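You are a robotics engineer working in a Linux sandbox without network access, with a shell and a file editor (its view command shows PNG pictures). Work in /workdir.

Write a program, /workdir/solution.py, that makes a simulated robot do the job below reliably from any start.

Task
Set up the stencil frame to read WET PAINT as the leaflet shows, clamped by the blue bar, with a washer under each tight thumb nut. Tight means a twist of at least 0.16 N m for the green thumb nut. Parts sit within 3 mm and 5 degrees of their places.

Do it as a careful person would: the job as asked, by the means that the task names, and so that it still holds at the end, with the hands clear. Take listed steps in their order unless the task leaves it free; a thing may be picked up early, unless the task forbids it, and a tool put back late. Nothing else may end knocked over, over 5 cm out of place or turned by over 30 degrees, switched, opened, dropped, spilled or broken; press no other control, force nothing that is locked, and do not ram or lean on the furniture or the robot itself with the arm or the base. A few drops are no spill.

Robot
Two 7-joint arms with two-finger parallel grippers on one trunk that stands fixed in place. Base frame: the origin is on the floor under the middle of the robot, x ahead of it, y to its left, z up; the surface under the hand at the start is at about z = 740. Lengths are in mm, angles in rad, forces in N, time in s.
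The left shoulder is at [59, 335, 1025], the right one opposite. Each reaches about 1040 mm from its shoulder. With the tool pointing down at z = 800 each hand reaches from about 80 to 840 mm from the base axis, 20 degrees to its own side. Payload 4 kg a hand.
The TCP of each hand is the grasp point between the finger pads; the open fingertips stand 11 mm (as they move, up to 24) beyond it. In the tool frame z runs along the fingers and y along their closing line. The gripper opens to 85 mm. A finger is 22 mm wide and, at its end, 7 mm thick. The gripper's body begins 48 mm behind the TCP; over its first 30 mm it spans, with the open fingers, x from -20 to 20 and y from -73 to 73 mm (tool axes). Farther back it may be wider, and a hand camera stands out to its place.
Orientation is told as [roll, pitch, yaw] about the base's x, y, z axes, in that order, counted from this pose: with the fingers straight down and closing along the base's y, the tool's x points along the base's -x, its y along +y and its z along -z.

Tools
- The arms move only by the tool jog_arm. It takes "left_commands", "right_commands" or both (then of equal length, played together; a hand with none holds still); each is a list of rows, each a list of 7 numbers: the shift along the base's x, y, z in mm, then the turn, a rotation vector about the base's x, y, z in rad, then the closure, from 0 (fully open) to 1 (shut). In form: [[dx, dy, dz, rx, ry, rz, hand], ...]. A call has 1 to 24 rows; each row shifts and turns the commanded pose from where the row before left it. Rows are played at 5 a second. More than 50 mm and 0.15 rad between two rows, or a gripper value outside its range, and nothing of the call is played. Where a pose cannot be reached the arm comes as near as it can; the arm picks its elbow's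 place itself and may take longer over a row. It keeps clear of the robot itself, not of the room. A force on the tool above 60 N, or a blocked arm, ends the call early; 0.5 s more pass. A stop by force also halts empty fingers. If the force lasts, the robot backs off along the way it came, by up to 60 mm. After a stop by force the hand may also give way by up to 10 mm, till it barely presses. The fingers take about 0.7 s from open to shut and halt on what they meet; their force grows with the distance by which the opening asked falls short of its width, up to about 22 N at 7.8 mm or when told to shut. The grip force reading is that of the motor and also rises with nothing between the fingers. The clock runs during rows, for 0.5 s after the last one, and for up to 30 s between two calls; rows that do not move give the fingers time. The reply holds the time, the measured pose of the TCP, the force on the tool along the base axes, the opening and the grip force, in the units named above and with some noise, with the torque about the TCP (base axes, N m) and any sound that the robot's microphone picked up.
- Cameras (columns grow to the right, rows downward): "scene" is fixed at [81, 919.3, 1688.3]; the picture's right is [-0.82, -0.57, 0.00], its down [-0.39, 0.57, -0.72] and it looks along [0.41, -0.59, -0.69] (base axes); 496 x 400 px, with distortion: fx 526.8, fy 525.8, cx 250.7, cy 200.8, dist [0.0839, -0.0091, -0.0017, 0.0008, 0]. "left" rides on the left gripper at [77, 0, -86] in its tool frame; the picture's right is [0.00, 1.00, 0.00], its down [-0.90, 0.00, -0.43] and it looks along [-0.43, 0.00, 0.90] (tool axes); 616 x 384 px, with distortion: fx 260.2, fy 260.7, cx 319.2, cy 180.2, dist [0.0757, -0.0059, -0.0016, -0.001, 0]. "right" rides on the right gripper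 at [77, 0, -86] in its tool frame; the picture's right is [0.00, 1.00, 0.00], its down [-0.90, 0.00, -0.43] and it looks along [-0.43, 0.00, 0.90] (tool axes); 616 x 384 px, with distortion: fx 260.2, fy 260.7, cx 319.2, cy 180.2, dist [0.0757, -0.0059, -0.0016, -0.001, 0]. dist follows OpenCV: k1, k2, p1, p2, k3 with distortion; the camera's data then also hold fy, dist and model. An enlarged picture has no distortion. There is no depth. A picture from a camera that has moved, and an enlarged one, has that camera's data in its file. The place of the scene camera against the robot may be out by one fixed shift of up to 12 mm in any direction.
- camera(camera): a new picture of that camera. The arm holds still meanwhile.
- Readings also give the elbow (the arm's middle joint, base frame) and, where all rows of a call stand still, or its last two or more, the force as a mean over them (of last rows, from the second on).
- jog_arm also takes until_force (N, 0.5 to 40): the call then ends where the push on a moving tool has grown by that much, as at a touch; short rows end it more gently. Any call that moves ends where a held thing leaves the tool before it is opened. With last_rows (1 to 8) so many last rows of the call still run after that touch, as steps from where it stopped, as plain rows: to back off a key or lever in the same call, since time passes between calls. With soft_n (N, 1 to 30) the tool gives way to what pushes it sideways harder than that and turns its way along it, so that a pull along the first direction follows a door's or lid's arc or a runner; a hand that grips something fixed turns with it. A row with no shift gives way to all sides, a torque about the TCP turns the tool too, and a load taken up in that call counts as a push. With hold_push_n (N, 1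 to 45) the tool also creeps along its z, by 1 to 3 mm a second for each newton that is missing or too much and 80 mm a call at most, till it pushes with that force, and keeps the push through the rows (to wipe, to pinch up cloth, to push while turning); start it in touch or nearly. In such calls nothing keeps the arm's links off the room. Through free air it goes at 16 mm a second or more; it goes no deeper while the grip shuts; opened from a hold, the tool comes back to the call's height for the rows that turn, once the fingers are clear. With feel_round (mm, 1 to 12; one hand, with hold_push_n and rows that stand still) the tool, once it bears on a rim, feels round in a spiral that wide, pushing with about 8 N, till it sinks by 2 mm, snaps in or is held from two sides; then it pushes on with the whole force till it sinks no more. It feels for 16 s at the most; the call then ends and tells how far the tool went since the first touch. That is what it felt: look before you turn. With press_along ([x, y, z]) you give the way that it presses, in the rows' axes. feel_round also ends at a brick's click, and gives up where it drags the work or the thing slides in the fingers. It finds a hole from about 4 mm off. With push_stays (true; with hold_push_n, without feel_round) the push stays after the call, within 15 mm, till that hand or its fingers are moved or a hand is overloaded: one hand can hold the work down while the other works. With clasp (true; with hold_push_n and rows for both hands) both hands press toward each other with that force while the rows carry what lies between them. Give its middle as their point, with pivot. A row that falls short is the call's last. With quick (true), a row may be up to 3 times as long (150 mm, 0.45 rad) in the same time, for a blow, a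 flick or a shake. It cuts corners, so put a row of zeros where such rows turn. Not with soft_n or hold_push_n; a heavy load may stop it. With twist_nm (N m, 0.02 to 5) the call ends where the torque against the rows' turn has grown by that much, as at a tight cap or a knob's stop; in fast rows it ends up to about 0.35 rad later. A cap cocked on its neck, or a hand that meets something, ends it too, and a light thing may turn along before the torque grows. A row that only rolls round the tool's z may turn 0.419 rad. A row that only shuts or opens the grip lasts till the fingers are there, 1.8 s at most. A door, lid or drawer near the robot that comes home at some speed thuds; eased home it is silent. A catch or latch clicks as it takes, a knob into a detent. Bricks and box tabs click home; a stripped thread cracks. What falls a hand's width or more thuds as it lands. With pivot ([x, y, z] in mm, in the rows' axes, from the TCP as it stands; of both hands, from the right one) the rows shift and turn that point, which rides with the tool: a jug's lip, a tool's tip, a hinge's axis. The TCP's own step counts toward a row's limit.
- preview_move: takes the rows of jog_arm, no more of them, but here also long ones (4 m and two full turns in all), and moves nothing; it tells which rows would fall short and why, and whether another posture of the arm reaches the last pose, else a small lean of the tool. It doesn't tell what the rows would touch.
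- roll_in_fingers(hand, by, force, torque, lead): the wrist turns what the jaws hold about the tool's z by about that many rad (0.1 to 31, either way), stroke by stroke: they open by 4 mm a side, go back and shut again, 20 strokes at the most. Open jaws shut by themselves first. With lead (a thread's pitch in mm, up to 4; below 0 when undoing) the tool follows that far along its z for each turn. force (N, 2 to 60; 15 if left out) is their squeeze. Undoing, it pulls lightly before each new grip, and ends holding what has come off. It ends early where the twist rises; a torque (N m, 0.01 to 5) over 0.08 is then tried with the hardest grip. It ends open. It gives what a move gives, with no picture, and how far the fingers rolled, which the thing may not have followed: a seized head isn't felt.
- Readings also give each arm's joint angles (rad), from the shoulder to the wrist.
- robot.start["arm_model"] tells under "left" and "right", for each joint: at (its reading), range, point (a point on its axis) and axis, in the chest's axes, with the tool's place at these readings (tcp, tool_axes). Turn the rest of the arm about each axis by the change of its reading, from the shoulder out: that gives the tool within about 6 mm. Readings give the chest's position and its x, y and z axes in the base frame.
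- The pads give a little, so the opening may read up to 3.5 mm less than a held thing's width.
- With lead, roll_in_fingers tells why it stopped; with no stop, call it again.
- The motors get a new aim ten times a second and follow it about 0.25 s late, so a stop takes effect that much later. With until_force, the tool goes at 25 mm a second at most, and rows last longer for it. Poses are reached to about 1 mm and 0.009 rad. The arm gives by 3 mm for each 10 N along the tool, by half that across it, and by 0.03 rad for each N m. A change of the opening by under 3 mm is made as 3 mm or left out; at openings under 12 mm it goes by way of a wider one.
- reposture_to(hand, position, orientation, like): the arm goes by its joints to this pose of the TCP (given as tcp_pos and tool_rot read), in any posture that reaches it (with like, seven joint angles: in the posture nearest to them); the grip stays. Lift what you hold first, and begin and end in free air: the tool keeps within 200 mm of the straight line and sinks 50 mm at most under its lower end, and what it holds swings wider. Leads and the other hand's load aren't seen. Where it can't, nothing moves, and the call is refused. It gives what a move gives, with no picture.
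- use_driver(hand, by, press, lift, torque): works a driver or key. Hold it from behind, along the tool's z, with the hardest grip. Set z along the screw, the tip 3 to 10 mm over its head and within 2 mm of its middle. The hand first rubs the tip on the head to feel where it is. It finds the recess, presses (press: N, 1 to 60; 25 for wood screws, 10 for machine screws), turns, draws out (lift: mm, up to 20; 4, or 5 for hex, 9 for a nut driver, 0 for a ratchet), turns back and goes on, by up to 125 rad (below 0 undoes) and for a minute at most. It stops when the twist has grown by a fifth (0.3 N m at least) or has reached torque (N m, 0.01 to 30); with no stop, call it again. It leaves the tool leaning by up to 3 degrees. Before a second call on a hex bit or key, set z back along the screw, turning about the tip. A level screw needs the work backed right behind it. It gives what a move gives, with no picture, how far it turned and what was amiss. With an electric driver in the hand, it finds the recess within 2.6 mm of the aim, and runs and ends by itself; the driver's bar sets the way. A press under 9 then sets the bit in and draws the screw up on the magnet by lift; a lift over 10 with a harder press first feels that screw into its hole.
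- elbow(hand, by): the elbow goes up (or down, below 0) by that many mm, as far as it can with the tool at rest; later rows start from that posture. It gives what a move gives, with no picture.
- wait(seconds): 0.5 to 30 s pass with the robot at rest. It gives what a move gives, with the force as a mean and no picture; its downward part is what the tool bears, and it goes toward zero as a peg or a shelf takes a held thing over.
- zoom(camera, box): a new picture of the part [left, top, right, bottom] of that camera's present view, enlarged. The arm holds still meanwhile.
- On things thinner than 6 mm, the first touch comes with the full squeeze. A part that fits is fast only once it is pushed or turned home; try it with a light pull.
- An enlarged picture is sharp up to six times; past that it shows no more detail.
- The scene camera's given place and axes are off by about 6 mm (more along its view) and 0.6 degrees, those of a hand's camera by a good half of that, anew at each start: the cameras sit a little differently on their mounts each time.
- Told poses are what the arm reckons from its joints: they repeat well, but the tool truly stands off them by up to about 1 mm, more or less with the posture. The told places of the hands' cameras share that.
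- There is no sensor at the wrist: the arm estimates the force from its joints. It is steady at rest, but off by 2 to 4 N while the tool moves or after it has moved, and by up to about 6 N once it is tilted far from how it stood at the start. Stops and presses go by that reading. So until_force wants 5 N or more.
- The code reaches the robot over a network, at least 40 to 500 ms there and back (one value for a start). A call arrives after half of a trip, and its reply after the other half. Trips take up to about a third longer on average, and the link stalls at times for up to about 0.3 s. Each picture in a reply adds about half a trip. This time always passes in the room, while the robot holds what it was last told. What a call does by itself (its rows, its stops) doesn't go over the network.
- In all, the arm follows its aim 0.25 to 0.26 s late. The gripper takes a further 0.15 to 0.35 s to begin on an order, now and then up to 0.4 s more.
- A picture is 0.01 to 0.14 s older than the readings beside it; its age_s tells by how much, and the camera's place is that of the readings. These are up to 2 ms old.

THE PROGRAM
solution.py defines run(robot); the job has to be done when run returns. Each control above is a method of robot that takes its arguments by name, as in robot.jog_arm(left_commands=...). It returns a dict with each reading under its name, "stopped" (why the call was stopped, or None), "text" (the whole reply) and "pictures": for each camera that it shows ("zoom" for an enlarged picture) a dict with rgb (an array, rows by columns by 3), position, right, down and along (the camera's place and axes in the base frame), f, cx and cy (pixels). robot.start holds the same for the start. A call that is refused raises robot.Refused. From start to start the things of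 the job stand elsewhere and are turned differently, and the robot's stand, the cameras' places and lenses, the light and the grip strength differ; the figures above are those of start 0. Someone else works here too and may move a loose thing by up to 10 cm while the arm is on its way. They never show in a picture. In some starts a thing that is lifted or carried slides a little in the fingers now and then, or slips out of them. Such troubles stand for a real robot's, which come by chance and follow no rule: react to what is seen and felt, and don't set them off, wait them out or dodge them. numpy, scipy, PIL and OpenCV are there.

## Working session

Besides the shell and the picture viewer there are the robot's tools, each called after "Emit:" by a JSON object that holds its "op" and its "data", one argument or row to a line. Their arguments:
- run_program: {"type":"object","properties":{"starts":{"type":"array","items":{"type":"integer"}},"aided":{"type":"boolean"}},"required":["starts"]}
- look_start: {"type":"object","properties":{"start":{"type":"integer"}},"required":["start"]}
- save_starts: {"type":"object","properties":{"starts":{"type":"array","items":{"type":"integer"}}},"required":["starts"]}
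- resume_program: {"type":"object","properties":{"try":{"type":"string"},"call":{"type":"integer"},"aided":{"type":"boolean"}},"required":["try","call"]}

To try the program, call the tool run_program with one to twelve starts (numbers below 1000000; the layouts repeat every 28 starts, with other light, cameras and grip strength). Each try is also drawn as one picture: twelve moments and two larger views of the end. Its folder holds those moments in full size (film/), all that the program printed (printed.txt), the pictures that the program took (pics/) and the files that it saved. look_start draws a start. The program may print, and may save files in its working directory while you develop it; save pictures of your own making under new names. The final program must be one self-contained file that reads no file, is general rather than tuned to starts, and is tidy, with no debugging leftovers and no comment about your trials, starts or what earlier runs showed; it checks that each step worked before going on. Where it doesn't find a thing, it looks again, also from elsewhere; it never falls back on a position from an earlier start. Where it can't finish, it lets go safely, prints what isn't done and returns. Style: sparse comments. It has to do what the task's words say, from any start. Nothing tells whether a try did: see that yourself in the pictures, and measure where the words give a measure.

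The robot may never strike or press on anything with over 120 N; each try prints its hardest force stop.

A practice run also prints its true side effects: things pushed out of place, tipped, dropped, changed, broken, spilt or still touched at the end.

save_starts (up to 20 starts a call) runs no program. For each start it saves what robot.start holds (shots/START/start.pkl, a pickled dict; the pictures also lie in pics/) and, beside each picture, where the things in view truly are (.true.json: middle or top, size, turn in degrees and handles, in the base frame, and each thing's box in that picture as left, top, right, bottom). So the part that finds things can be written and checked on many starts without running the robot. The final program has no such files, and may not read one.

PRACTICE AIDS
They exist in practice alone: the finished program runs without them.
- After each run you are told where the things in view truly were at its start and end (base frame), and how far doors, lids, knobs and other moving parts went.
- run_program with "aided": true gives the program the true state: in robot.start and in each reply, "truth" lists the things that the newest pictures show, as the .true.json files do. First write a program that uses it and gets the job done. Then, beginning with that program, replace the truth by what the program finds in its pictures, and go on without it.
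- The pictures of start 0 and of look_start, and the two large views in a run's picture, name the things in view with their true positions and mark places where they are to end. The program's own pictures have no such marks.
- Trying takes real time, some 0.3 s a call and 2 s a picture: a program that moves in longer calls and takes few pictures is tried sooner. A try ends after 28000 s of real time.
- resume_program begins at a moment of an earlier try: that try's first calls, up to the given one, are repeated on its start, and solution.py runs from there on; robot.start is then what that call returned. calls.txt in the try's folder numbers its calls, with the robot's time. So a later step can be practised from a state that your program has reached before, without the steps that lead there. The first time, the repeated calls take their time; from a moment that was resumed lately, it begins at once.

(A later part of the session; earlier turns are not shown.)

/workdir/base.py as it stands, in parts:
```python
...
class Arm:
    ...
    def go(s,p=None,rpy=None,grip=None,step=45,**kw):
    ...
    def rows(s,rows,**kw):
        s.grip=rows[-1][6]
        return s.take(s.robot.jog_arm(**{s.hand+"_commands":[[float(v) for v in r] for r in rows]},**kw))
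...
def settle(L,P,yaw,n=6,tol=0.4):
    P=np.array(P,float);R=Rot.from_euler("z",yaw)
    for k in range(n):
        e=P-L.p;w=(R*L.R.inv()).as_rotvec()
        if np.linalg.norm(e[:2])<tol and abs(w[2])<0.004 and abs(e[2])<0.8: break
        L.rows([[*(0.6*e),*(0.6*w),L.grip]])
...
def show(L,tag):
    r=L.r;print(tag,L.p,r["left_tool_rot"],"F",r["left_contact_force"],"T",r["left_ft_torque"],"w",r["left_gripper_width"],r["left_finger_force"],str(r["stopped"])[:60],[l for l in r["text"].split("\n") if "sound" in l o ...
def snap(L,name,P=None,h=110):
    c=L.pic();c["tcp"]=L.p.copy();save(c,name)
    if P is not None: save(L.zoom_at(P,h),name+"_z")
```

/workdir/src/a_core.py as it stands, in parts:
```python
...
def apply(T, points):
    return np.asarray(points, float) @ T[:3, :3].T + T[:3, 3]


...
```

```bash
cd /workdir && cat > solution.py <<'E'
import numpy as np
def run(robot):
    H="left"
    def nut(r):
        ns=[t for t in r.get("truth",[]) if "nut" in t["name"] and t["centre"][1]>100]
        return [(t["centre"][2], round(t["yaw"],2)) for t in ns]
    def jog(rows, **k): return robot.jog_arm(**{H+"_commands":rows}, **k)
    def state(tag, r, n=1):
        ws=[robot.wait(seconds=0.5) for _ in range(n)]
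        tz=np.array([w[H+"_ft_torque"][2] for w in ws]); w=ws[-1]
        c=robot.camera(camera=H)
        print(tag, (r["stopped"] or "")[-40:], "Tz %.3f sd %.3f"%(tz.mean(), tz.std()), "yaw %.1f"%np.degrees(w[H+"_tool_rot"][2]), "w", w[H+"_gripper_width"], nut(c), r.get("sound") or "", flush=True)
    state("open", jog([[0,0,0,0,0,0,1-38/85]]), 20)
    r=robot.roll_in_fingers(hand=H, by=9.0, lead=1.0, torque=0.05)
    state("roll .05 %.3f"%r["fingers rolled"], r, 20)
    state("shut", jog([[0,0,0,0,0,0,1]]*2), 20)
    for k in range(12):
        state("twist %d"%k, jog([[0,0,0,0,0,-0.03,1]]*3), 20)
    state("open", jog([[0,0,0,0,0,0,1-38/85]]*2), 20)
    for t in (0.16,0.2,0.26,0.26,0.3,0.35,0.35,0.4,0.5,0.5):
        r=robot.roll_in_fingers(hand=H, by=2.0, lead=1.0, torque=t)
        state("roll %.2f %.3f"%(t, r["fingers rolled"]), r)
    for t in (0.4,0.5,0.8):
        r=robot.roll_in_fingers(hand=H, by=2.0, lead=1.0, torque=t, force=60)
        state("roll60 %.2f %.3f"%(t, r["fingers rolled"]), r)
    state("open", r, 20)
    state("shut", jog([[0,0,0,0,0,0,1]]*2), 20)
    for k in range(4):
        state("undo %d"%k, jog([[0,0,0,0,0,0.03,1]]*2), 20)
E
```

```text
(no output)
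```

Emit:
{"op": "resume_program", "data": {
  "try": "runs/029_start6",
  "call": 458,
  "aided": true
}}

```text
start 6: the program ran to its end; ended at 1809 s after 522 calls; force stops 0; side effects: st nut0 is still touched; picture: runs/031_start6/film.png
truly, at the start (base frame, mm): stencil frame middle [554.0, 76.0, 761.0], turned -90.0 degrees; letter stencil middle [661.0, -106.0, 748.0], turned -96.0 degrees; letter stencil middle [693.0, 169.0, 748.0], turned -94.0 degrees; letter stencil middle [816.0, -266.0, 748.0], turned -15.0 degrees; blank stencil middle [680.0, 48.0, 748.0], turned -92.0 degrees; letter stencil middle [700.0, 368.0, 748.0], turned -93.0 degrees; letter stencil middle [687.0, -222.0, 748.0], turned -100.0 degrees; letter stencil middle [705.0, 111.0, 748.0], turned -88.0 degrees; letter stencil middle [684.0, 265.0, 748.0], turned -124.0 degrees; letter stencil middle [664.0, -34.0, 748.0], turned -71.0 degrees; blue clamp bar middle [381.0, -56.0, 746.0], turned 80.0 degrees; steel washer middle [550.0, 369.0, 757.0], turned 108.0 degrees; steel washer middle [599.0, -207.0, 757.0], turned 70.0 degrees; green thumb nut middle [353.0, 261.0, 748.0], turned 178.0 degrees; green thumb nut middle [507.0, -184.0, 748.0], turned 141.0 degrees; orange end disc middle [520.0, -390.0, 745.0], turned 90.0 degrees
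truly, at the end (base frame, mm): stencil frame middle [553.0, 77.0, 761.0], turned -90.0 degrees; letter stencil middle [552.0, 224.0, 759.0], turned -90.0 degrees; letter stencil middle [552.0, 188.0, 759.0], turned -90.0 degrees; letter stencil middle [554.0, -71.0, 759.0], turned -90.0 degrees; blank stencil middle [553.0, 114.0, 759.0], turned -91.0 degrees; letter stencil middle [553.0, 77.0, 759.0], turned -90.0 degrees; letter stencil middle [553.0, 40.0, 759.0], turned -90.0 degrees; letter stencil middle [554.0, 3.0, 759.0], turned -90.0 degrees; letter stencil middle [554.0, -34.0, 759.0], turned -90.0 degrees; letter stencil middle [552.0, 151.0, 759.0], turned -90.0 degrees; blue clamp bar middle [571.0, 77.0, 759.0], turned 90.0 degrees; green thumb nut middle [570.0, 267.0, 775.0], turned -123.0 degrees; green thumb nut middle [572.0, -113.0, 775.0], turned -166.0 degrees; washer rest middle [550.0, 369.0, 748.0], turned -72.0 degrees; stencil leaflet middle [862.0, 121.0, 873.0], turned -89.0 degrees; red spout cap middle [465.0, 590.0, 748.0], turned 90.0 degrees
775.0, 61.0)] 
twist 0  Tz -0.077 sd 0.005 yaw 55.7 w 25.9 [(775.0, 56.0)] 
twist 1  Tz -0.099 sd 0.013 yaw 50.6 w 25.9 [(775.0, 51.0)] 
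twist 2  Tz -0.012 sd 0.010 yaw 45.5 w 25.9 [(775.0, 46.0)] 
twist 3  Tz -0.047 sd 0.008 yaw 40.3 w 25.9 [(775.0, 40.0)] 
twist 4  Tz -0.028 sd 0.006 yaw 35.2 w 25.9 [(775.0, 35.0)] 
twist 5  Tz -0.116 sd 0.022 yaw 30.0 w 25.9 [(775.0, 30.0)] 
twist 6  Tz -0.179 sd 0.004 yaw 24.9 w 25.9 [(775.0, 25.0)] 
twist 7  Tz -0.127 sd 0.010 yaw 19.7 w 25.9 [(775.0, 20.0)] 
twist 8  Tz -0.121 sd 0.017 yaw 14.4 w 25.9 [(775.0, 15.0)] 
twist 9  Tz -0.090 sd 0.018 yaw 9.4 w 25.9 [(775.0, 10.0)] 
twist 10  Tz -0.033 sd 0.027 yaw 4.2 w 25.9 [(775.0, 5.0)] 
twist 11  Tz -0.180 sd 0.028 yaw -1.0 w 25.9 [(775.0, 0.0)] 
open  Tz -0.131 sd 0.004 yaw -1.0 w 37.8 [(775.0, 0.0)] 
roll 0.16 0.559 t the wrist rose to the torque asked for Tz -0.030 sd 0.000 yaw 13.9 w 38.7 [(775.0, -46.0)] 
roll 0.20 0.332 t the wrist rose to the torque asked for Tz -0.090 sd 0.000 yaw -14.4 w 38.7 [(775.0, -75.0)] 
roll 0.26 0.035 t the wrist rose to the torque asked for Tz -0.020 sd 0.000 yaw 31.3 w 39.0 [(775.0, -74.0)] 
roll 0.26 0.017 t the wrist rose to the torque asked for Tz -0.170 sd 0.000 yaw 18.1 w 38.4 [(775.0, -87.0)] 
roll 0.30 0.279 t the wrist rose to the torque asked for Tz -0.130 sd 0.000 yaw -3.1 w 38.4 [(775.0, -108.0)] 
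roll 0.35 0.017 t the wrist rose to the torque asked for Tz -0.100 sd 0.000 yaw -7.6 w 38.4 [(775.0, -112.0)] 
roll 0.35 0.017 t the wrist rose to the torque asked for Tz -0.150 sd 0.000 yaw 48.4 w 38.4 [(775.0, -116.0)] 
roll 0.40 0.017 t the wrist rose to the torque asked for Tz -0.010 sd 0.000 yaw 43.2 w 38.4 [(775.0, -121.0)] 
roll 0.50 0.017 t the wrist rose to the torque asked for Tz -0.110 sd 0.000 yaw 32.9 w 38.4 [(775.0, -127.0)] 
roll 0.50 2.007  Tz -0.020 sd 0.000 yaw -20.3 w 38.4 [(775.0, -127.0)] 
roll60 0.40 0.017 t the wrist rose to the torque asked for Tz -0.180 sd 0.000 yaw 34.9 w 38.4 [(775.0, -127.0)] 
roll60 0.50 2.007  Tz -0.100 sd 0.000 yaw -18.5 w 38.4 [(775.0, -127.0)] 
roll60 0.80 2.007  Tz -0.210 sd 0.000 yaw -12.7 w 38.7 [(775.0, -127.0)] 
open  Tz -0.206 sd 0.007 yaw -12.7 w 38.7 [(775.0, -127.0)] 
shut  Tz -0.280 sd 0.063 yaw -12.8 w 25.6 [(775.0, -126.0)] 
undo 0  Tz -0.157 sd 0.108 yaw -9.2 w 25.9 [(775.0, -124.0)] 
undo 1  Tz -0.141 sd 0.087 yaw -5.5 w 25.9 [(775.0, -123.0)] 
undo 2  Tz -0.059 sd 0.093 yaw -2.4 w 25.9 [(775.0, -123.0)] 
undo 3  Tz -0.042 sd 0.095 yaw 1.1 w 25.9 [(775.0, -123.0)]
```

```bash
cd /workdir && cut -c1-150 runs/031_start6/printed.txt
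```

```text
open  Tz 0.047 sd 0.005 yaw 90.2 w 38.7 [(776.0, -29.0)] 
roll .05 4.276 t the wrist rose to the torque asked for Tz -0.114 sd 0.005 yaw 60.9 w 38.7 [(775.0, 61.0)] 
shut  Tz -0.121 sd 0.007 yaw 60.9 w 25.9 [(775.0, 61.0)] 
twist 0  Tz -0.077 sd 0.005 yaw 55.7 w 25.9 [(775.0, 56.0)] 
twist 1  Tz -0.099 sd 0.013 yaw 50.6 w 25.9 [(775.0, 51.0)] 
twist 2  Tz -0.012 sd 0.010 yaw 45.5 w 25.9 [(775.0, 46.0)] 
twist 3  Tz -0.047 sd 0.008 yaw 40.3 w 25.9 [(775.0, 40.0)] 
twist 4  Tz -0.028 sd 0.006 yaw 35.2 w 25.9 [(775.0, 35.0)] 
twist 5  Tz -0.116 sd 0.022 yaw 30.0 w 25.9 [(775.0, 30.0)] 
twist 6  Tz -0.179 sd 0.004 yaw 24.9 w 25.9 [(775.0, 25.0)] 
twist 7  Tz -0.127 sd 0.010 yaw 19.7 w 25.9 [(775.0, 20.0)] 
twist 8  Tz -0.121 sd 0.017 yaw 14.4 w 25.9 [(775.0, 15.0)] 
twist 9  Tz -0.090 sd 0.018 yaw 9.4 w 25.9 [(775.0, 10.0)] 
twist 10  Tz -0.033 sd 0.027 yaw 4.2 w 25.9 [(775.0, 5.0)] 
twist 11  Tz -0.180 sd 0.028 yaw -1.0 w 25.9 [(775.0, 0.0)] 
open  Tz -0.131 sd 0.004 yaw -1.0 w 37.8 [(775.0, 0.0)] 
roll 0.16 0.559 t the wrist rose to the torque asked for Tz -0.030 sd 0.000 yaw 13.9 w 38.7 [(775.0, -46.0)] 
roll 0.20 0.332 t the wrist rose to the torque asked for Tz -0.090 sd 0.000 yaw -14.4 w 38.7 [(775.0, -75.0)] 
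roll 0.26 0.035 t the wrist rose to the torque asked for Tz -0.020 sd 0.000 yaw 31.3 w 39.0 [(775.0, -74.0)] 
roll 0.26 0.017 t the wrist rose to the torque asked for Tz -0.170 sd 0.000 yaw 18.1 w 38.4 [(775.0, -87.0)] 
roll 0.30 0.279 t the wrist rose to the torque asked for Tz -0.130 sd 0.000 yaw -3.1 w 38.4 [(775.0, -108.0)] 
roll 0.35 0.017 t the wrist rose to the torque asked for Tz -0.100 sd 0.000 yaw -7.6 w 38.4 [(775.0, -112.0)] 
roll 0.35 0.017 t the wrist rose to the torque asked for Tz -0.150 sd 0.000 yaw 48.4 w 38.4 [(775.0, -116.0)] 
roll 0.40 0.017 t the wrist rose to the torque asked for Tz -0.010 sd 0.000 yaw 43.2 w 38.4 [(775.0, -121.0)] 
roll 0.50 0.017 t the wrist rose to the torque asked for Tz -0.110 sd 0.000 yaw 32.9 w 38.4 [(775.0, -127.0)] 
roll 0.50 2.007  Tz -0.020 sd 0.000 yaw -20.3 w 38.4 [(775.0, -127.0)] 
roll60 0.40 0.017 t the wrist rose to the torque asked for Tz -0.180 sd 0.000 yaw 34.9 w 38.4 [(775.0, -127.0)] 
roll60 0.50 2.007  Tz -0.100 sd 0.000 yaw -18.5 w 38.4 [(775.0, -127.0)] 
roll60 0.80 2.007  Tz -0.210 sd 0.000 yaw -12.7 w 38.7 [(775.0, -127.0)] 
open  Tz -0.206 sd 0.007 yaw -12.7 w 38.7 [(775.0, -127.0)] 
shut  Tz -0.280 sd 0.063 yaw -12.8 w 25.6 [(775.0, -126.0)] 
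undo 0  Tz -0.157 sd 0.108 yaw -9.2 w 25.9 [(775.0, -124.0)] 
undo 1  Tz -0.141 sd 0.087 yaw -5.5 w 25.9 [(775.0, -123.0)] 
undo 2  Tz -0.059 sd 0.093 yaw -2.4 w 25.9 [(775.0, -123.0)] 
undo 3  Tz -0.042 sd 0.095 yaw 1.1 w 25.9 [(775.0, -123.0)] 
```

```bash
cd /workdir && cp sol_029.py solution.py; for d in runs/00* runs/01*; do echo "$d $(wc -l < $d/solution.py) $(grep -c -i washer $d/solution.py) $(head -c 0 $d/printed.txt)$(wc -l < $d/printed.txt)"; done; cat base.py | head -70
```

```text
runs/002_start1   
runs/003_start0 10 0 26
runs/004_start0 13 0 21
runs/005_start0 10 0 0
runs/006_start0 53 2 9
runs/007_start0 71 0 24
runs/008_start0 73 0 34
runs/009_start0 60 0 60
runs/010_start0 71 0 9
runs/011_start0 78 1 10
runs/012_start0 62 0 17
runs/013_start0 76 0 19
runs/014_start0 73 0 14
runs/015_start0 69 0 12
runs/016_start0 242 1 11
runs/017_start1 240 1 0
runs/017_start10 240 1 0
runs/017_start11 240 1 0
runs/017_start12 240 1 0
runs/017_start13 240 1 0
runs/017_start2 240 1 0
runs/017_start3 240 1 0
runs/017_start4 240 1 0
runs/017_start5 240 1 0
runs/017_start6 240 1 11
runs/017_start8 240 1 11
runs/017_start9 240 1 11
runs/018_start6 229 0 53
runs/019_start0 235 0 3
import numpy as np, cv2, pickle
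from scipy.spatial.transform import Rotation as Rot
from PIL import Image
R0=np.diag([-1.0,1.0,-1.0])
class Arm:
    def __init__(s,robot,hand):
        s.robot=robot;s.hand=hand;s.grip=0.0;s.take(robot.start)
    def take(s,r):
        s.r=r
        if s.hand+"_tcp_pos" in r:
            s.p=np.array(r[s.hand+"_tcp_pos"],float);s.R=Rot.from_euler("xyz",r[s.hand+"_tool_rot"])
        return r
    def go(s,p=None,rpy=None,grip=None,step=45,**kw):
        p=s.p if p is None else np.array(p,float)
        R=s.R if rpy is None else Rot.from_euler("xyz",rpy)
        if grip is not None: s.grip=grip
        d=p-s.p;w=(R*s.R.inv()).as_rotvec()
        n=max(1,int(np.ceil(max(np.linalg.norm(d)/step,np.linalg.norm(w)/0.14))))
        rows=[[*map(float,d/n),*map(float,w/n),s.grip]]*n
        for i in range(0,n,24):
            r=s.take(s.robot.jog_arm(**{s.hand+"_commands":rows[i:i+24]},**kw))
        return r
    def rows(s,rows,**kw):
        s.grip=rows[-1][6]
        return s.take(s.robot.jog_arm(**{s.hand+"_commands":[[float(v) for v in r] for r in rows]},**kw))
    def pic(s):
        s.last=s.robot.camera(camera=s.hand)["pictures"][s.hand];return s.last
    def zoom_at(s,P,half):
        c=s.last;u=project(c,np.array([P],float))[0]
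        u=[np.clip(u[0],half,616-half),np.clip(u[1],half*384/616,384-half*384/616)]
        b=[u[0]-half,u[1]-half*384/616,u[0]+half,u[1]+half*384/616]
        return s.robot.zoom(camera=s.hand,box=[int(round(v)) for v in b])["pictures"]["zoom"]
def project(c,P):
    d=np.asarray(P,float)-c["position"];z=d@c["along"];x=d@c["right"]/z;y=d@c["down"]/z
    if "dist" in c:
        k1,k2,p1,p2,k3=c["dist"];r2=x*x+y*y;g=1+k1*r2+k2*r2*r2+k3*r2**3
        x,y=x*g+2*p1*x*y+p2*(r2+2*x*x),y*g+p1*(r2+2*y*y)+2*p2*x*y
    return np.stack([c["cx"]+c["f"]*x,c["cy"]+c.get("fy",c["f"])*y],-1)
def save(c,name):
    Image.fromarray(np.ascontiguousarray(c["rgb"])).save(name+".png");pickle.dump(c,open(name+".pkl","wb"))
def settle(L,P,yaw,n=6,tol=0.4):
    P=np.array(P,float);R=Rot.from_euler("z",yaw)
    for k in range(n):
        e=P-L.p;w=(R*L.R.inv()).as_rotvec()
        if np.linalg.norm(e[:2])<tol and abs(w[2])<0.004 and abs(e[2])<0.8: break
        L.rows([[*(0.6*e),*(0.6*w),L.grip]])
def W(o,a,u,v): return np.array([o[0]+u*np.cos(a)-v*np.sin(a),o[1]+u*np.sin(a)+v*np.cos(a)])
def show(L,tag):
    r=L.r;print(tag,L.p,r["left_tool_rot"],"F",r["left_contact_force"],"T",r["left_ft_torque"],"w",r["left_gripper_width"],r["left_finger_force"],str(r["stopped"])[:60],[l for l in r["text"].split("\n") if "sound" in l or "hear" in l])
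def snap(L,name,P=None,h=110):
    c=L.pic();c["tcp"]=L.p.copy();save(c,name)
    if P is not None: save(L.zoom_at(P,h),name+"_z")bash: runs/002_start1/solution.py: No such file or directory
grep: runs/002_start1/solution.py: No such file or directory
head: cannot open 'runs/002_start1/printed.txt' for reading: No such file or directory
bash: runs/002_start1/printed.txt: No such file or directory
```

```bash
cd /workdir && tail -22 runs/011_start0/solution.py | cut -c1-200; cut -c1-200 runs/011_start0/printed.txt; echo; tail -20 runs/012_start0/solution.py | cut -c1-200; cut -c1-170 runs/012_start0/printed.txt
```

```text
    F=(566.0,131.24);fa=np.radians(-93.82)
    t=W(F,fa,0,18);s=W(F,fa,190,18)
    L.go([*t,830],[0,0,fa+np.pi],step=25);L.go([*t,813],step=10);settle(L,[*t,813],fa+np.pi);show(L,"hover");snap(L,"barhover")
    R.go([s[0]-20,s[1]-30,860],[0,0,-0.3]);snap(R,"rview",[*s,785],70)
    r=L.rows([[0,0,-2,0,0,0,1]]*20,until_force=6);show(L,"down");snap(L,"bardown");snap(R,"rview2",[*s,775],70)
    L.rows([[0,0,0,0,0,0,0.68]]);L.go(L.p+[0,0,60]);show(L,"up")
    R.go([450,-250,950])
    # washer
    w=(611,423);a=np.radians(82)
    L.go([*w,840],[0,0,a-np.pi/2+np.pi/2],grip=0.6);L.go([*w,800]);snap(L,"wpre",[*w,757],70)
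    L.go([*w,778],step=10);settle(L,[*w,778],a);L.rows([[0,0,0,0,0,0,1]]);show(L,"wshut");snap(L,"wshut",[*w,757],60)
    L.go([*w,830],step=15);show(L,"wlift");snap(L,"wlift",[*w,809],60)
    s=W(F,fa,-190,18)
    L.go([*s,830],[0,0,fa+np.pi],step=25);L.go([*s,810],step=10);settle(L,[*s,810],fa+np.pi);show(L,"whover");snap(L,"whover",[*s,785],60)
    r=L.rows([[0,0,-2,0,0,0,1]]*14,until_force=5);show(L,"wdown");snap(L,"wdown",[*s,770],60)
    L.rows([[0,0,0,0,0,0,0.65]]);L.go(L.p+[0,0,50]);snap(L,"wopen",[*s,770],60)
    # nut
    n=(613,509)
    L.go([*n,840],[0,0,fa+np.pi],grip=0.5);L.go([*n,800]);snap(L,"npre",[*n,750],70)
    L.go([*n,767],step=10);settle(L,[*n,767],fa+np.pi);L.rows([[0,0,0,0,0,0,1]]);show(L,"nshut")
    L.go([*n,830],step=15);L.go([*s,830]);L.go([*s,815],step=10);settle(L,[*s,815],fa+np.pi);show(L,"nhover");snap(L,"nhover",[*s,795],60)
    r=L.rows([[0,0,-1.5,0,0,0,1]]*10,until_force=5);show(L,"ndown");snap(L,"ndown",[*s,790],60)
hover [584.1 130.4 813. ] [-0.002, 0.0, 1.501] F [-2.0, 0.6, -2.1] T [-0.09, -0.59, 0.03] w 14.8 22.1 None []
down [583.3 130.  781.5] [-0.002, 0.0, 1.504] F [1.4, 1.7, -2.0] T [-0.25, -0.25, 0.27] w 14.8 21.4 stopped in row 18 (left hand): the force on the tool changed []
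up [583.6 130.5 841.9] [-0.002, 0.001, 1.504] F [0.0, -0.2, -2.1] T [0.22, -0.32, 0.04] w 27.6 0.2 None []
wshut [611.4 424.1 781.7] [-0.002, 0.0, 1.431] F [-0.7, 0.0, 7.3] T [-0.05, -0.19, -0.02] w 0.0 12.1 None []
wlift [610.2 422.3 811.3] [0.0, 0.001, 1.43] F [0.3, 1.0, -1.0] T [-0.14, -0.25, 0.04] w 0.0 17.6 stopped in row 3 (left hand): the held thing left the tool;  []
whover [596.4 319.9 809.7] [0.0, 0.001, 1.504] F [0.4, 0.3, -2.1] T [0.02, -0.3, 0.05] w 0.0 17.4 None []
wdown [596.5 319.6 806.9] [0.0, 0.001, 1.504] F [0.4, 1.0, -1.1] T [-0.01, -0.23, 0.24] w 0.0 17.9 stopped in row 4 (left hand): the force on the tool changed  []
nshut [613.  509.2 767.7] [0.0, -0.003, 1.505] F [0.3, -0.5, -1.5] T [0.16, -0.34, 0.1] w 25.6 21.9 None []
nhover [597.1 319.3 813.9] [0.0, -0.004, 1.504] F [0.6, 1.2, -0.7] T [0.03, -0.24, 0.05] w 25.6 22.0 None []
ndown [597.1 319.9 800.4] [0.0, -0.002, 1.504] F [-0.9, -0.2, 1.1] T [0.15, -0.5, 0.07] w 25.6 22.1 None []

    for k in range(n):
        e=P-L.p;w=(R*L.R.inv()).as_rotvec()
        if np.linalg.norm(e[:2])<tol and abs(w[2])<0.004 and abs(e[2])<0.8: break
        L.rows([[*(0.6*e),*(0.6*w),L.grip]])
def W(o,a,u,v): return np.array([o[0]+u*np.cos(a)-v*np.sin(a),o[1]+u*np.sin(a)+v*np.cos(a)])
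def show(L,tag):
    r=L.r;print(tag,L.p,r["left_tool_rot"],"F",r["left_contact_force"],"T",r["left_ft_torque"],"w",r["left_gripper_width"],r["left_finger_force"],str(r["stopped"])[:60],[l for l in r["text"].split("\n
def snap(L,name,P=None,h=110):
    c=L.pic();c["tcp"]=L.p.copy();save(c,name)
    if P is not None: save(L.zoom_at(P,h),name+"_z")
def run(robot):
    np.set_printoptions(precision=2,suppress=True)
    L=Arm(robot,"left");L.grip=1;L.take(robot.wait(seconds=0.5))
    F=(566.0,131.24);fa=np.radians(-93.82);s=W(F,fa,-190,18)
    r=L.rows([[0,0,-1,0,0,0,1]]*10,until_force=5);show(L,"ndown");snap(L,"ndown",[*s,780],60)
    for k in range(4):
        r=L.take(robot.roll_in_fingers(hand="left",by=20,lead=1.0,torque=0.25))
        show(L,"roll");print({a:b for a,b in r.items() if not a.startswith(("left","right","chest","text"))}, r["text"][:300] if k==0 else "")
        snap(L,"roll%d"%k,[*s,775],80)
        if r["stopped"]: break
ndown [597.2 319.8 800.5] [0.0, -0.004, 1.504] F [-0.6, 0.1, 0.5] T [0.14, -0.55, 0.07] w 25.6 21.7 stopped in row 4 (left hand): the force on the tool changed  []
roll [596.7 319.1 798.1] [0.01, -0.008, -0.253] F [-1.1, 1.0, -0.2] T [-0.02, -0.5, 0.15] w 38.4 0.1 None []
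{'stopped': None, 'clock': 155.6, 'fingers rolled': 14.312, 'strokes': 6, 'pictures': {}} clock: 155.6
left_tcp_pos: [596.7, 319.1, 798.1]
left_tool_rot: [0.01, -0.008, -0.253]
left_contact_force: [-1.1, 1.0, -0.2]
left_mean force: [-1.17, 0.95, -0.24]
left_ft_torque: [-0.02, -0.5, 0.15]
left_gripper_width: 38.4
left_finger_force: 0.1
left_joint angles: [-0.4, 0.96, -0.791, 1.489, 0.771,
roll [596.1 319.8 795.8] [-0.004, -0.008, -0.262] F [0.2, 0.1, -1.5] T [0.32, -0.31, 0.15] w 38.4 0.0 None []
{'stopped': None, 'clock': 228.5, 'fingers rolled': 15.708, 'strokes': 6, 'pictures': {}} 
roll [597.  319.7 793.2] [-0.002, 0.005, -0.264] F [1.1, -0.8, -0.5] T [0.22, -0.04, 0.18] w 38.4 0.0 None []
{'stopped': None, 'clock': 301.2, 'fingers rolled': 15.708, 'strokes': 6, 'pictures': {}} 
roll [595.1 320.4 791. ] [0.011, -0.007, 2.192] F [-1.3, -0.1, -0.2] T [-0.01, -0.39, 0.08] w 38.4 0.1 the twist at the wrist rose to the torque asked for []
{'stopped': 'the twist at the wrist rose to the torque asked for', 'clock': 379.7, 'fingers rolled': 14.137, 'strokes': 7, 'pictures': {}} 
```

```bash
cd /workdir && cat base.py > solution.py && cat >> solution.py <<'E'

def run(robot):
    np.set_printoptions(precision=2,suppress=True)
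    L=Arm(robot,"left")
    g=lambda w:1-w/85
    Y=np.radians(172)
    L.go([611,423,900],[0,0,1.5],grip=g(31));L.go([611,423,830],[0,0,Y]);L.go([611,423,790],step=15);settle(L,[611,423,790],Y)
    L.go([611,423,776.6],step=5);L.rows([[0,0,0,0,0,0,1]]);show(L,"grip")
    L.go([611,423,810],step=15);L.go([500,400,810]);L.go([500,400,767],step=10);L.rows([[0,0,0,0,0,0,g(34)]]);L.go([500,400,830])
    def where():
        t=[t for t in robot.camera(camera="left")["truth"] if "steel washer" in t["name"] and t["centre"][1]>200][0]
        return np.array(t["centre"],float)
    def attempt(tag, opening, rpy, press, closing):
        c=where(); R=Rot.from_euler("xyz",rpy)
        tip=c-[0,0,1]+R.apply([0,0,24])
        L.go(tip+[0,0,40],rpy,grip=g(opening));L.go(tip+[0,0,9],step=15)
        for _ in range(3):
            e=tip+[0,0,9]-L.p; L.rows([[*(0.6*e),0,0,0,L.grip]])
        L.rows([[0,0,-1,0,0,0,L.grip]]*16,until_force=press); z=L.p[2]; f=L.r["left_contact_force"][2]
        closing()
        w=L.r["left_gripper_width"]; f2=L.r["left_contact_force"][2]
        L.rows([[0,0,4,0,0,0,1]]*3); w2=L.r["left_gripper_width"]
        L.go(L.p+[0,0,25],step=10); c2=where()
        print(tag,"touch z",z,"F",f,"shut w",w,"F",f2,"lift w",w2,L.r["left_gripper_width"],"washer",c,c2,flush=True)
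        if c2[2]>750:
            snap(L,"ok_"+tag,c2,40)
            L.go(L.p-[0,0,c2[2]-744],step=10);L.rows([[0,0,0,0,0,0,g(34)]])
        L.go([*L.p[:2],830],[0,0,Y],grip=g(34))
    shut=lambda:L.rows([[0,0,0,0,0,0,1]])
    attempt("plain",27,[0,0,Y],6,shut)
    attempt("hard",27,[0,0,Y],20,shut)
    attempt("backoff",27,[0,0,Y],6,lambda:(L.rows([[0,0,1.5,0,0,0,L.grip]]),shut()))
    attempt("push",27,[0,0,Y],6,lambda:L.rows([[0,0,0,0,0,0,L.grip]]*3+[[0,0,0,0,0,0,1]]*6,hold_push_n=8))
    attempt("slow",27,[0,0,Y],6,lambda:L.rows([[0,0,0,0,0,0,g(w)] for w in (24,24,21,21,18,18,15,15)]))
    attempt("swing",27,[0,0.3,Y],6,shut)
    attempt("cant",27,[0.06,0,Y],6,shut)
    attempt("cant2",27,[0.15,0,Y],6,shut)
E
```

```text
(no output)
```

Emit:
{"op": "run_program", "data": {
  "starts": [0],
  "aided": true
}}

```text
start 0: the program ran to its end; ended at 132 s after 110 calls; force stops 0; side effects: none; picture: runs/032_start0/film.png
truly, at the start (base frame, mm): stencil frame middle [566.0, 131.0, 761.0], turned -94.0 degrees; letter stencil middle [684.0, -20.0, 748.0], turned -97.0 degrees; letter stencil middle [683.0, 238.0, 748.0], turned -83.0 degrees; letter stencil middle [743.0, -167.0, 748.0], turned -96.0 degrees; blank stencil middle [698.0, 125.0, 748.0], turned -89.0 degrees; letter stencil middle [813.0, 348.0, 748.0], turned 72.0 degrees; letter stencil middle [683.0, -99.0, 748.0], turned -85.0 degrees; letter stencil middle [685.0, 179.0, 748.0], turned -92.0 degrees; letter stencil middle [719.0, 329.0, 748.0], turned 8.0 degrees; letter stencil middle [698.0, 48.0, 748.0], turned -82.0 degrees; blue clamp bar middle [376.0, 69.0, 746.0], turned 101.0 degrees; steel washer middle [611.0, 423.0, 757.0], turned 82.0 degrees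; steel washer middle [496.0, -147.0, 757.0], turned 90.0 degrees; green thumb nut middle [613.0, 509.0, 748.0], turned -25.0 degrees; green thumb nut middle [544.0, -200.0, 748.0], turned -59.0 degrees; orange end disc middle [520.0, -340.0, 745.0], turned 90.0 degrees
truly, at the end (base frame, mm): stencil frame middle [566.0, 131.0, 761.0], turned -94.0 degrees; letter stencil middle [684.0, -20.0, 748.0], turned -97.0 degrees; letter stencil middle [683.0, 238.0, 748.0], turned -83.0 degrees; letter stencil middle [743.0, -167.0, 748.0], turned -96.0 degrees; blank stencil middle [698.0, 125.0, 748.0], turned -89.0 degrees; letter stencil middle [813.0, 348.0, 748.0], turned 72.0 degrees; letter stencil middle [683.0, -99.0, 748.0], turned -85.0 degrees; letter stencil middle [685.0, 179.0, 748.0], turned -92.0 degrees; letter stencil middle [719.0, 329.0, 748.0], turned 8.0 degrees; letter stencil middle [698.0, 48.0, 748.0], turned -82.0 degrees; blue clamp bar middle [376.0, 69.0, 746.0], turned 101.0 degrees; steel washer middle [499.0, 385.0, 741.0], turned 79.0 degrees; steel washer middle [496.0, -147.0, 757.0], turned 90.0 degrees; green thumb nut middle [613.0, 509.0, 748.0], turned -25.0 degrees; green thumb nut middle [544.0, -200.0, 748.0], turned -59.0 degrees; washer rest middle [611.0, 423.0, 748.0], turned -98.0 degrees
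grip [610.6 422.9 776.7] [0.003, 0.002, 2.999] F [0.4, 0.9, -0.2] T [-0.11, -0.17, 0.26] w 20.0 21.6 None []
plain touch z 764.0 F -1.0 shut w 0.0 F 2.3 lift w 0.0 0.0 washer [501. 401. 741.] [501. 400. 741.]
hard touch z 763.7 F 12.6 shut w 1.6 F 15.7 lift w 0.4 0.0 washer [501. 400. 741.] [500. 400. 741.]
backoff touch z 763.6 F 0.1 shut w 0.0 F 1.9 lift w 0.0 0.0 washer [500. 400. 741.] [500. 399. 741.]
push touch z 763.8 F 0.1 shut w 0.0 F -1.3 lift w 0.0 0.0 washer [500. 399. 741.] [500. 399. 741.]
slow touch z 763.9 F -0.9 shut w 15.9 F 3.1 lift w 0.0 0.0 washer [500. 399. 741.] [500. 398. 741.]
swing touch z 766.0 F -0.7 shut w 0.0 F 1.2 lift w 0.0 0.0 washer [500. 398. 741.] [501. 397. 741.]
cant touch z 764.8 F -0.7 shut w 0.0 F 2.3 lift w 0.0 0.0 washer [501. 397. 741.] [500. 389. 741.]
cant2 touch z 766.2 F 0.6 shut w 0.0 F -1.3 lift w 0.0 0.0 washer [500. 389. 741.] [499. 385. 741.]
```

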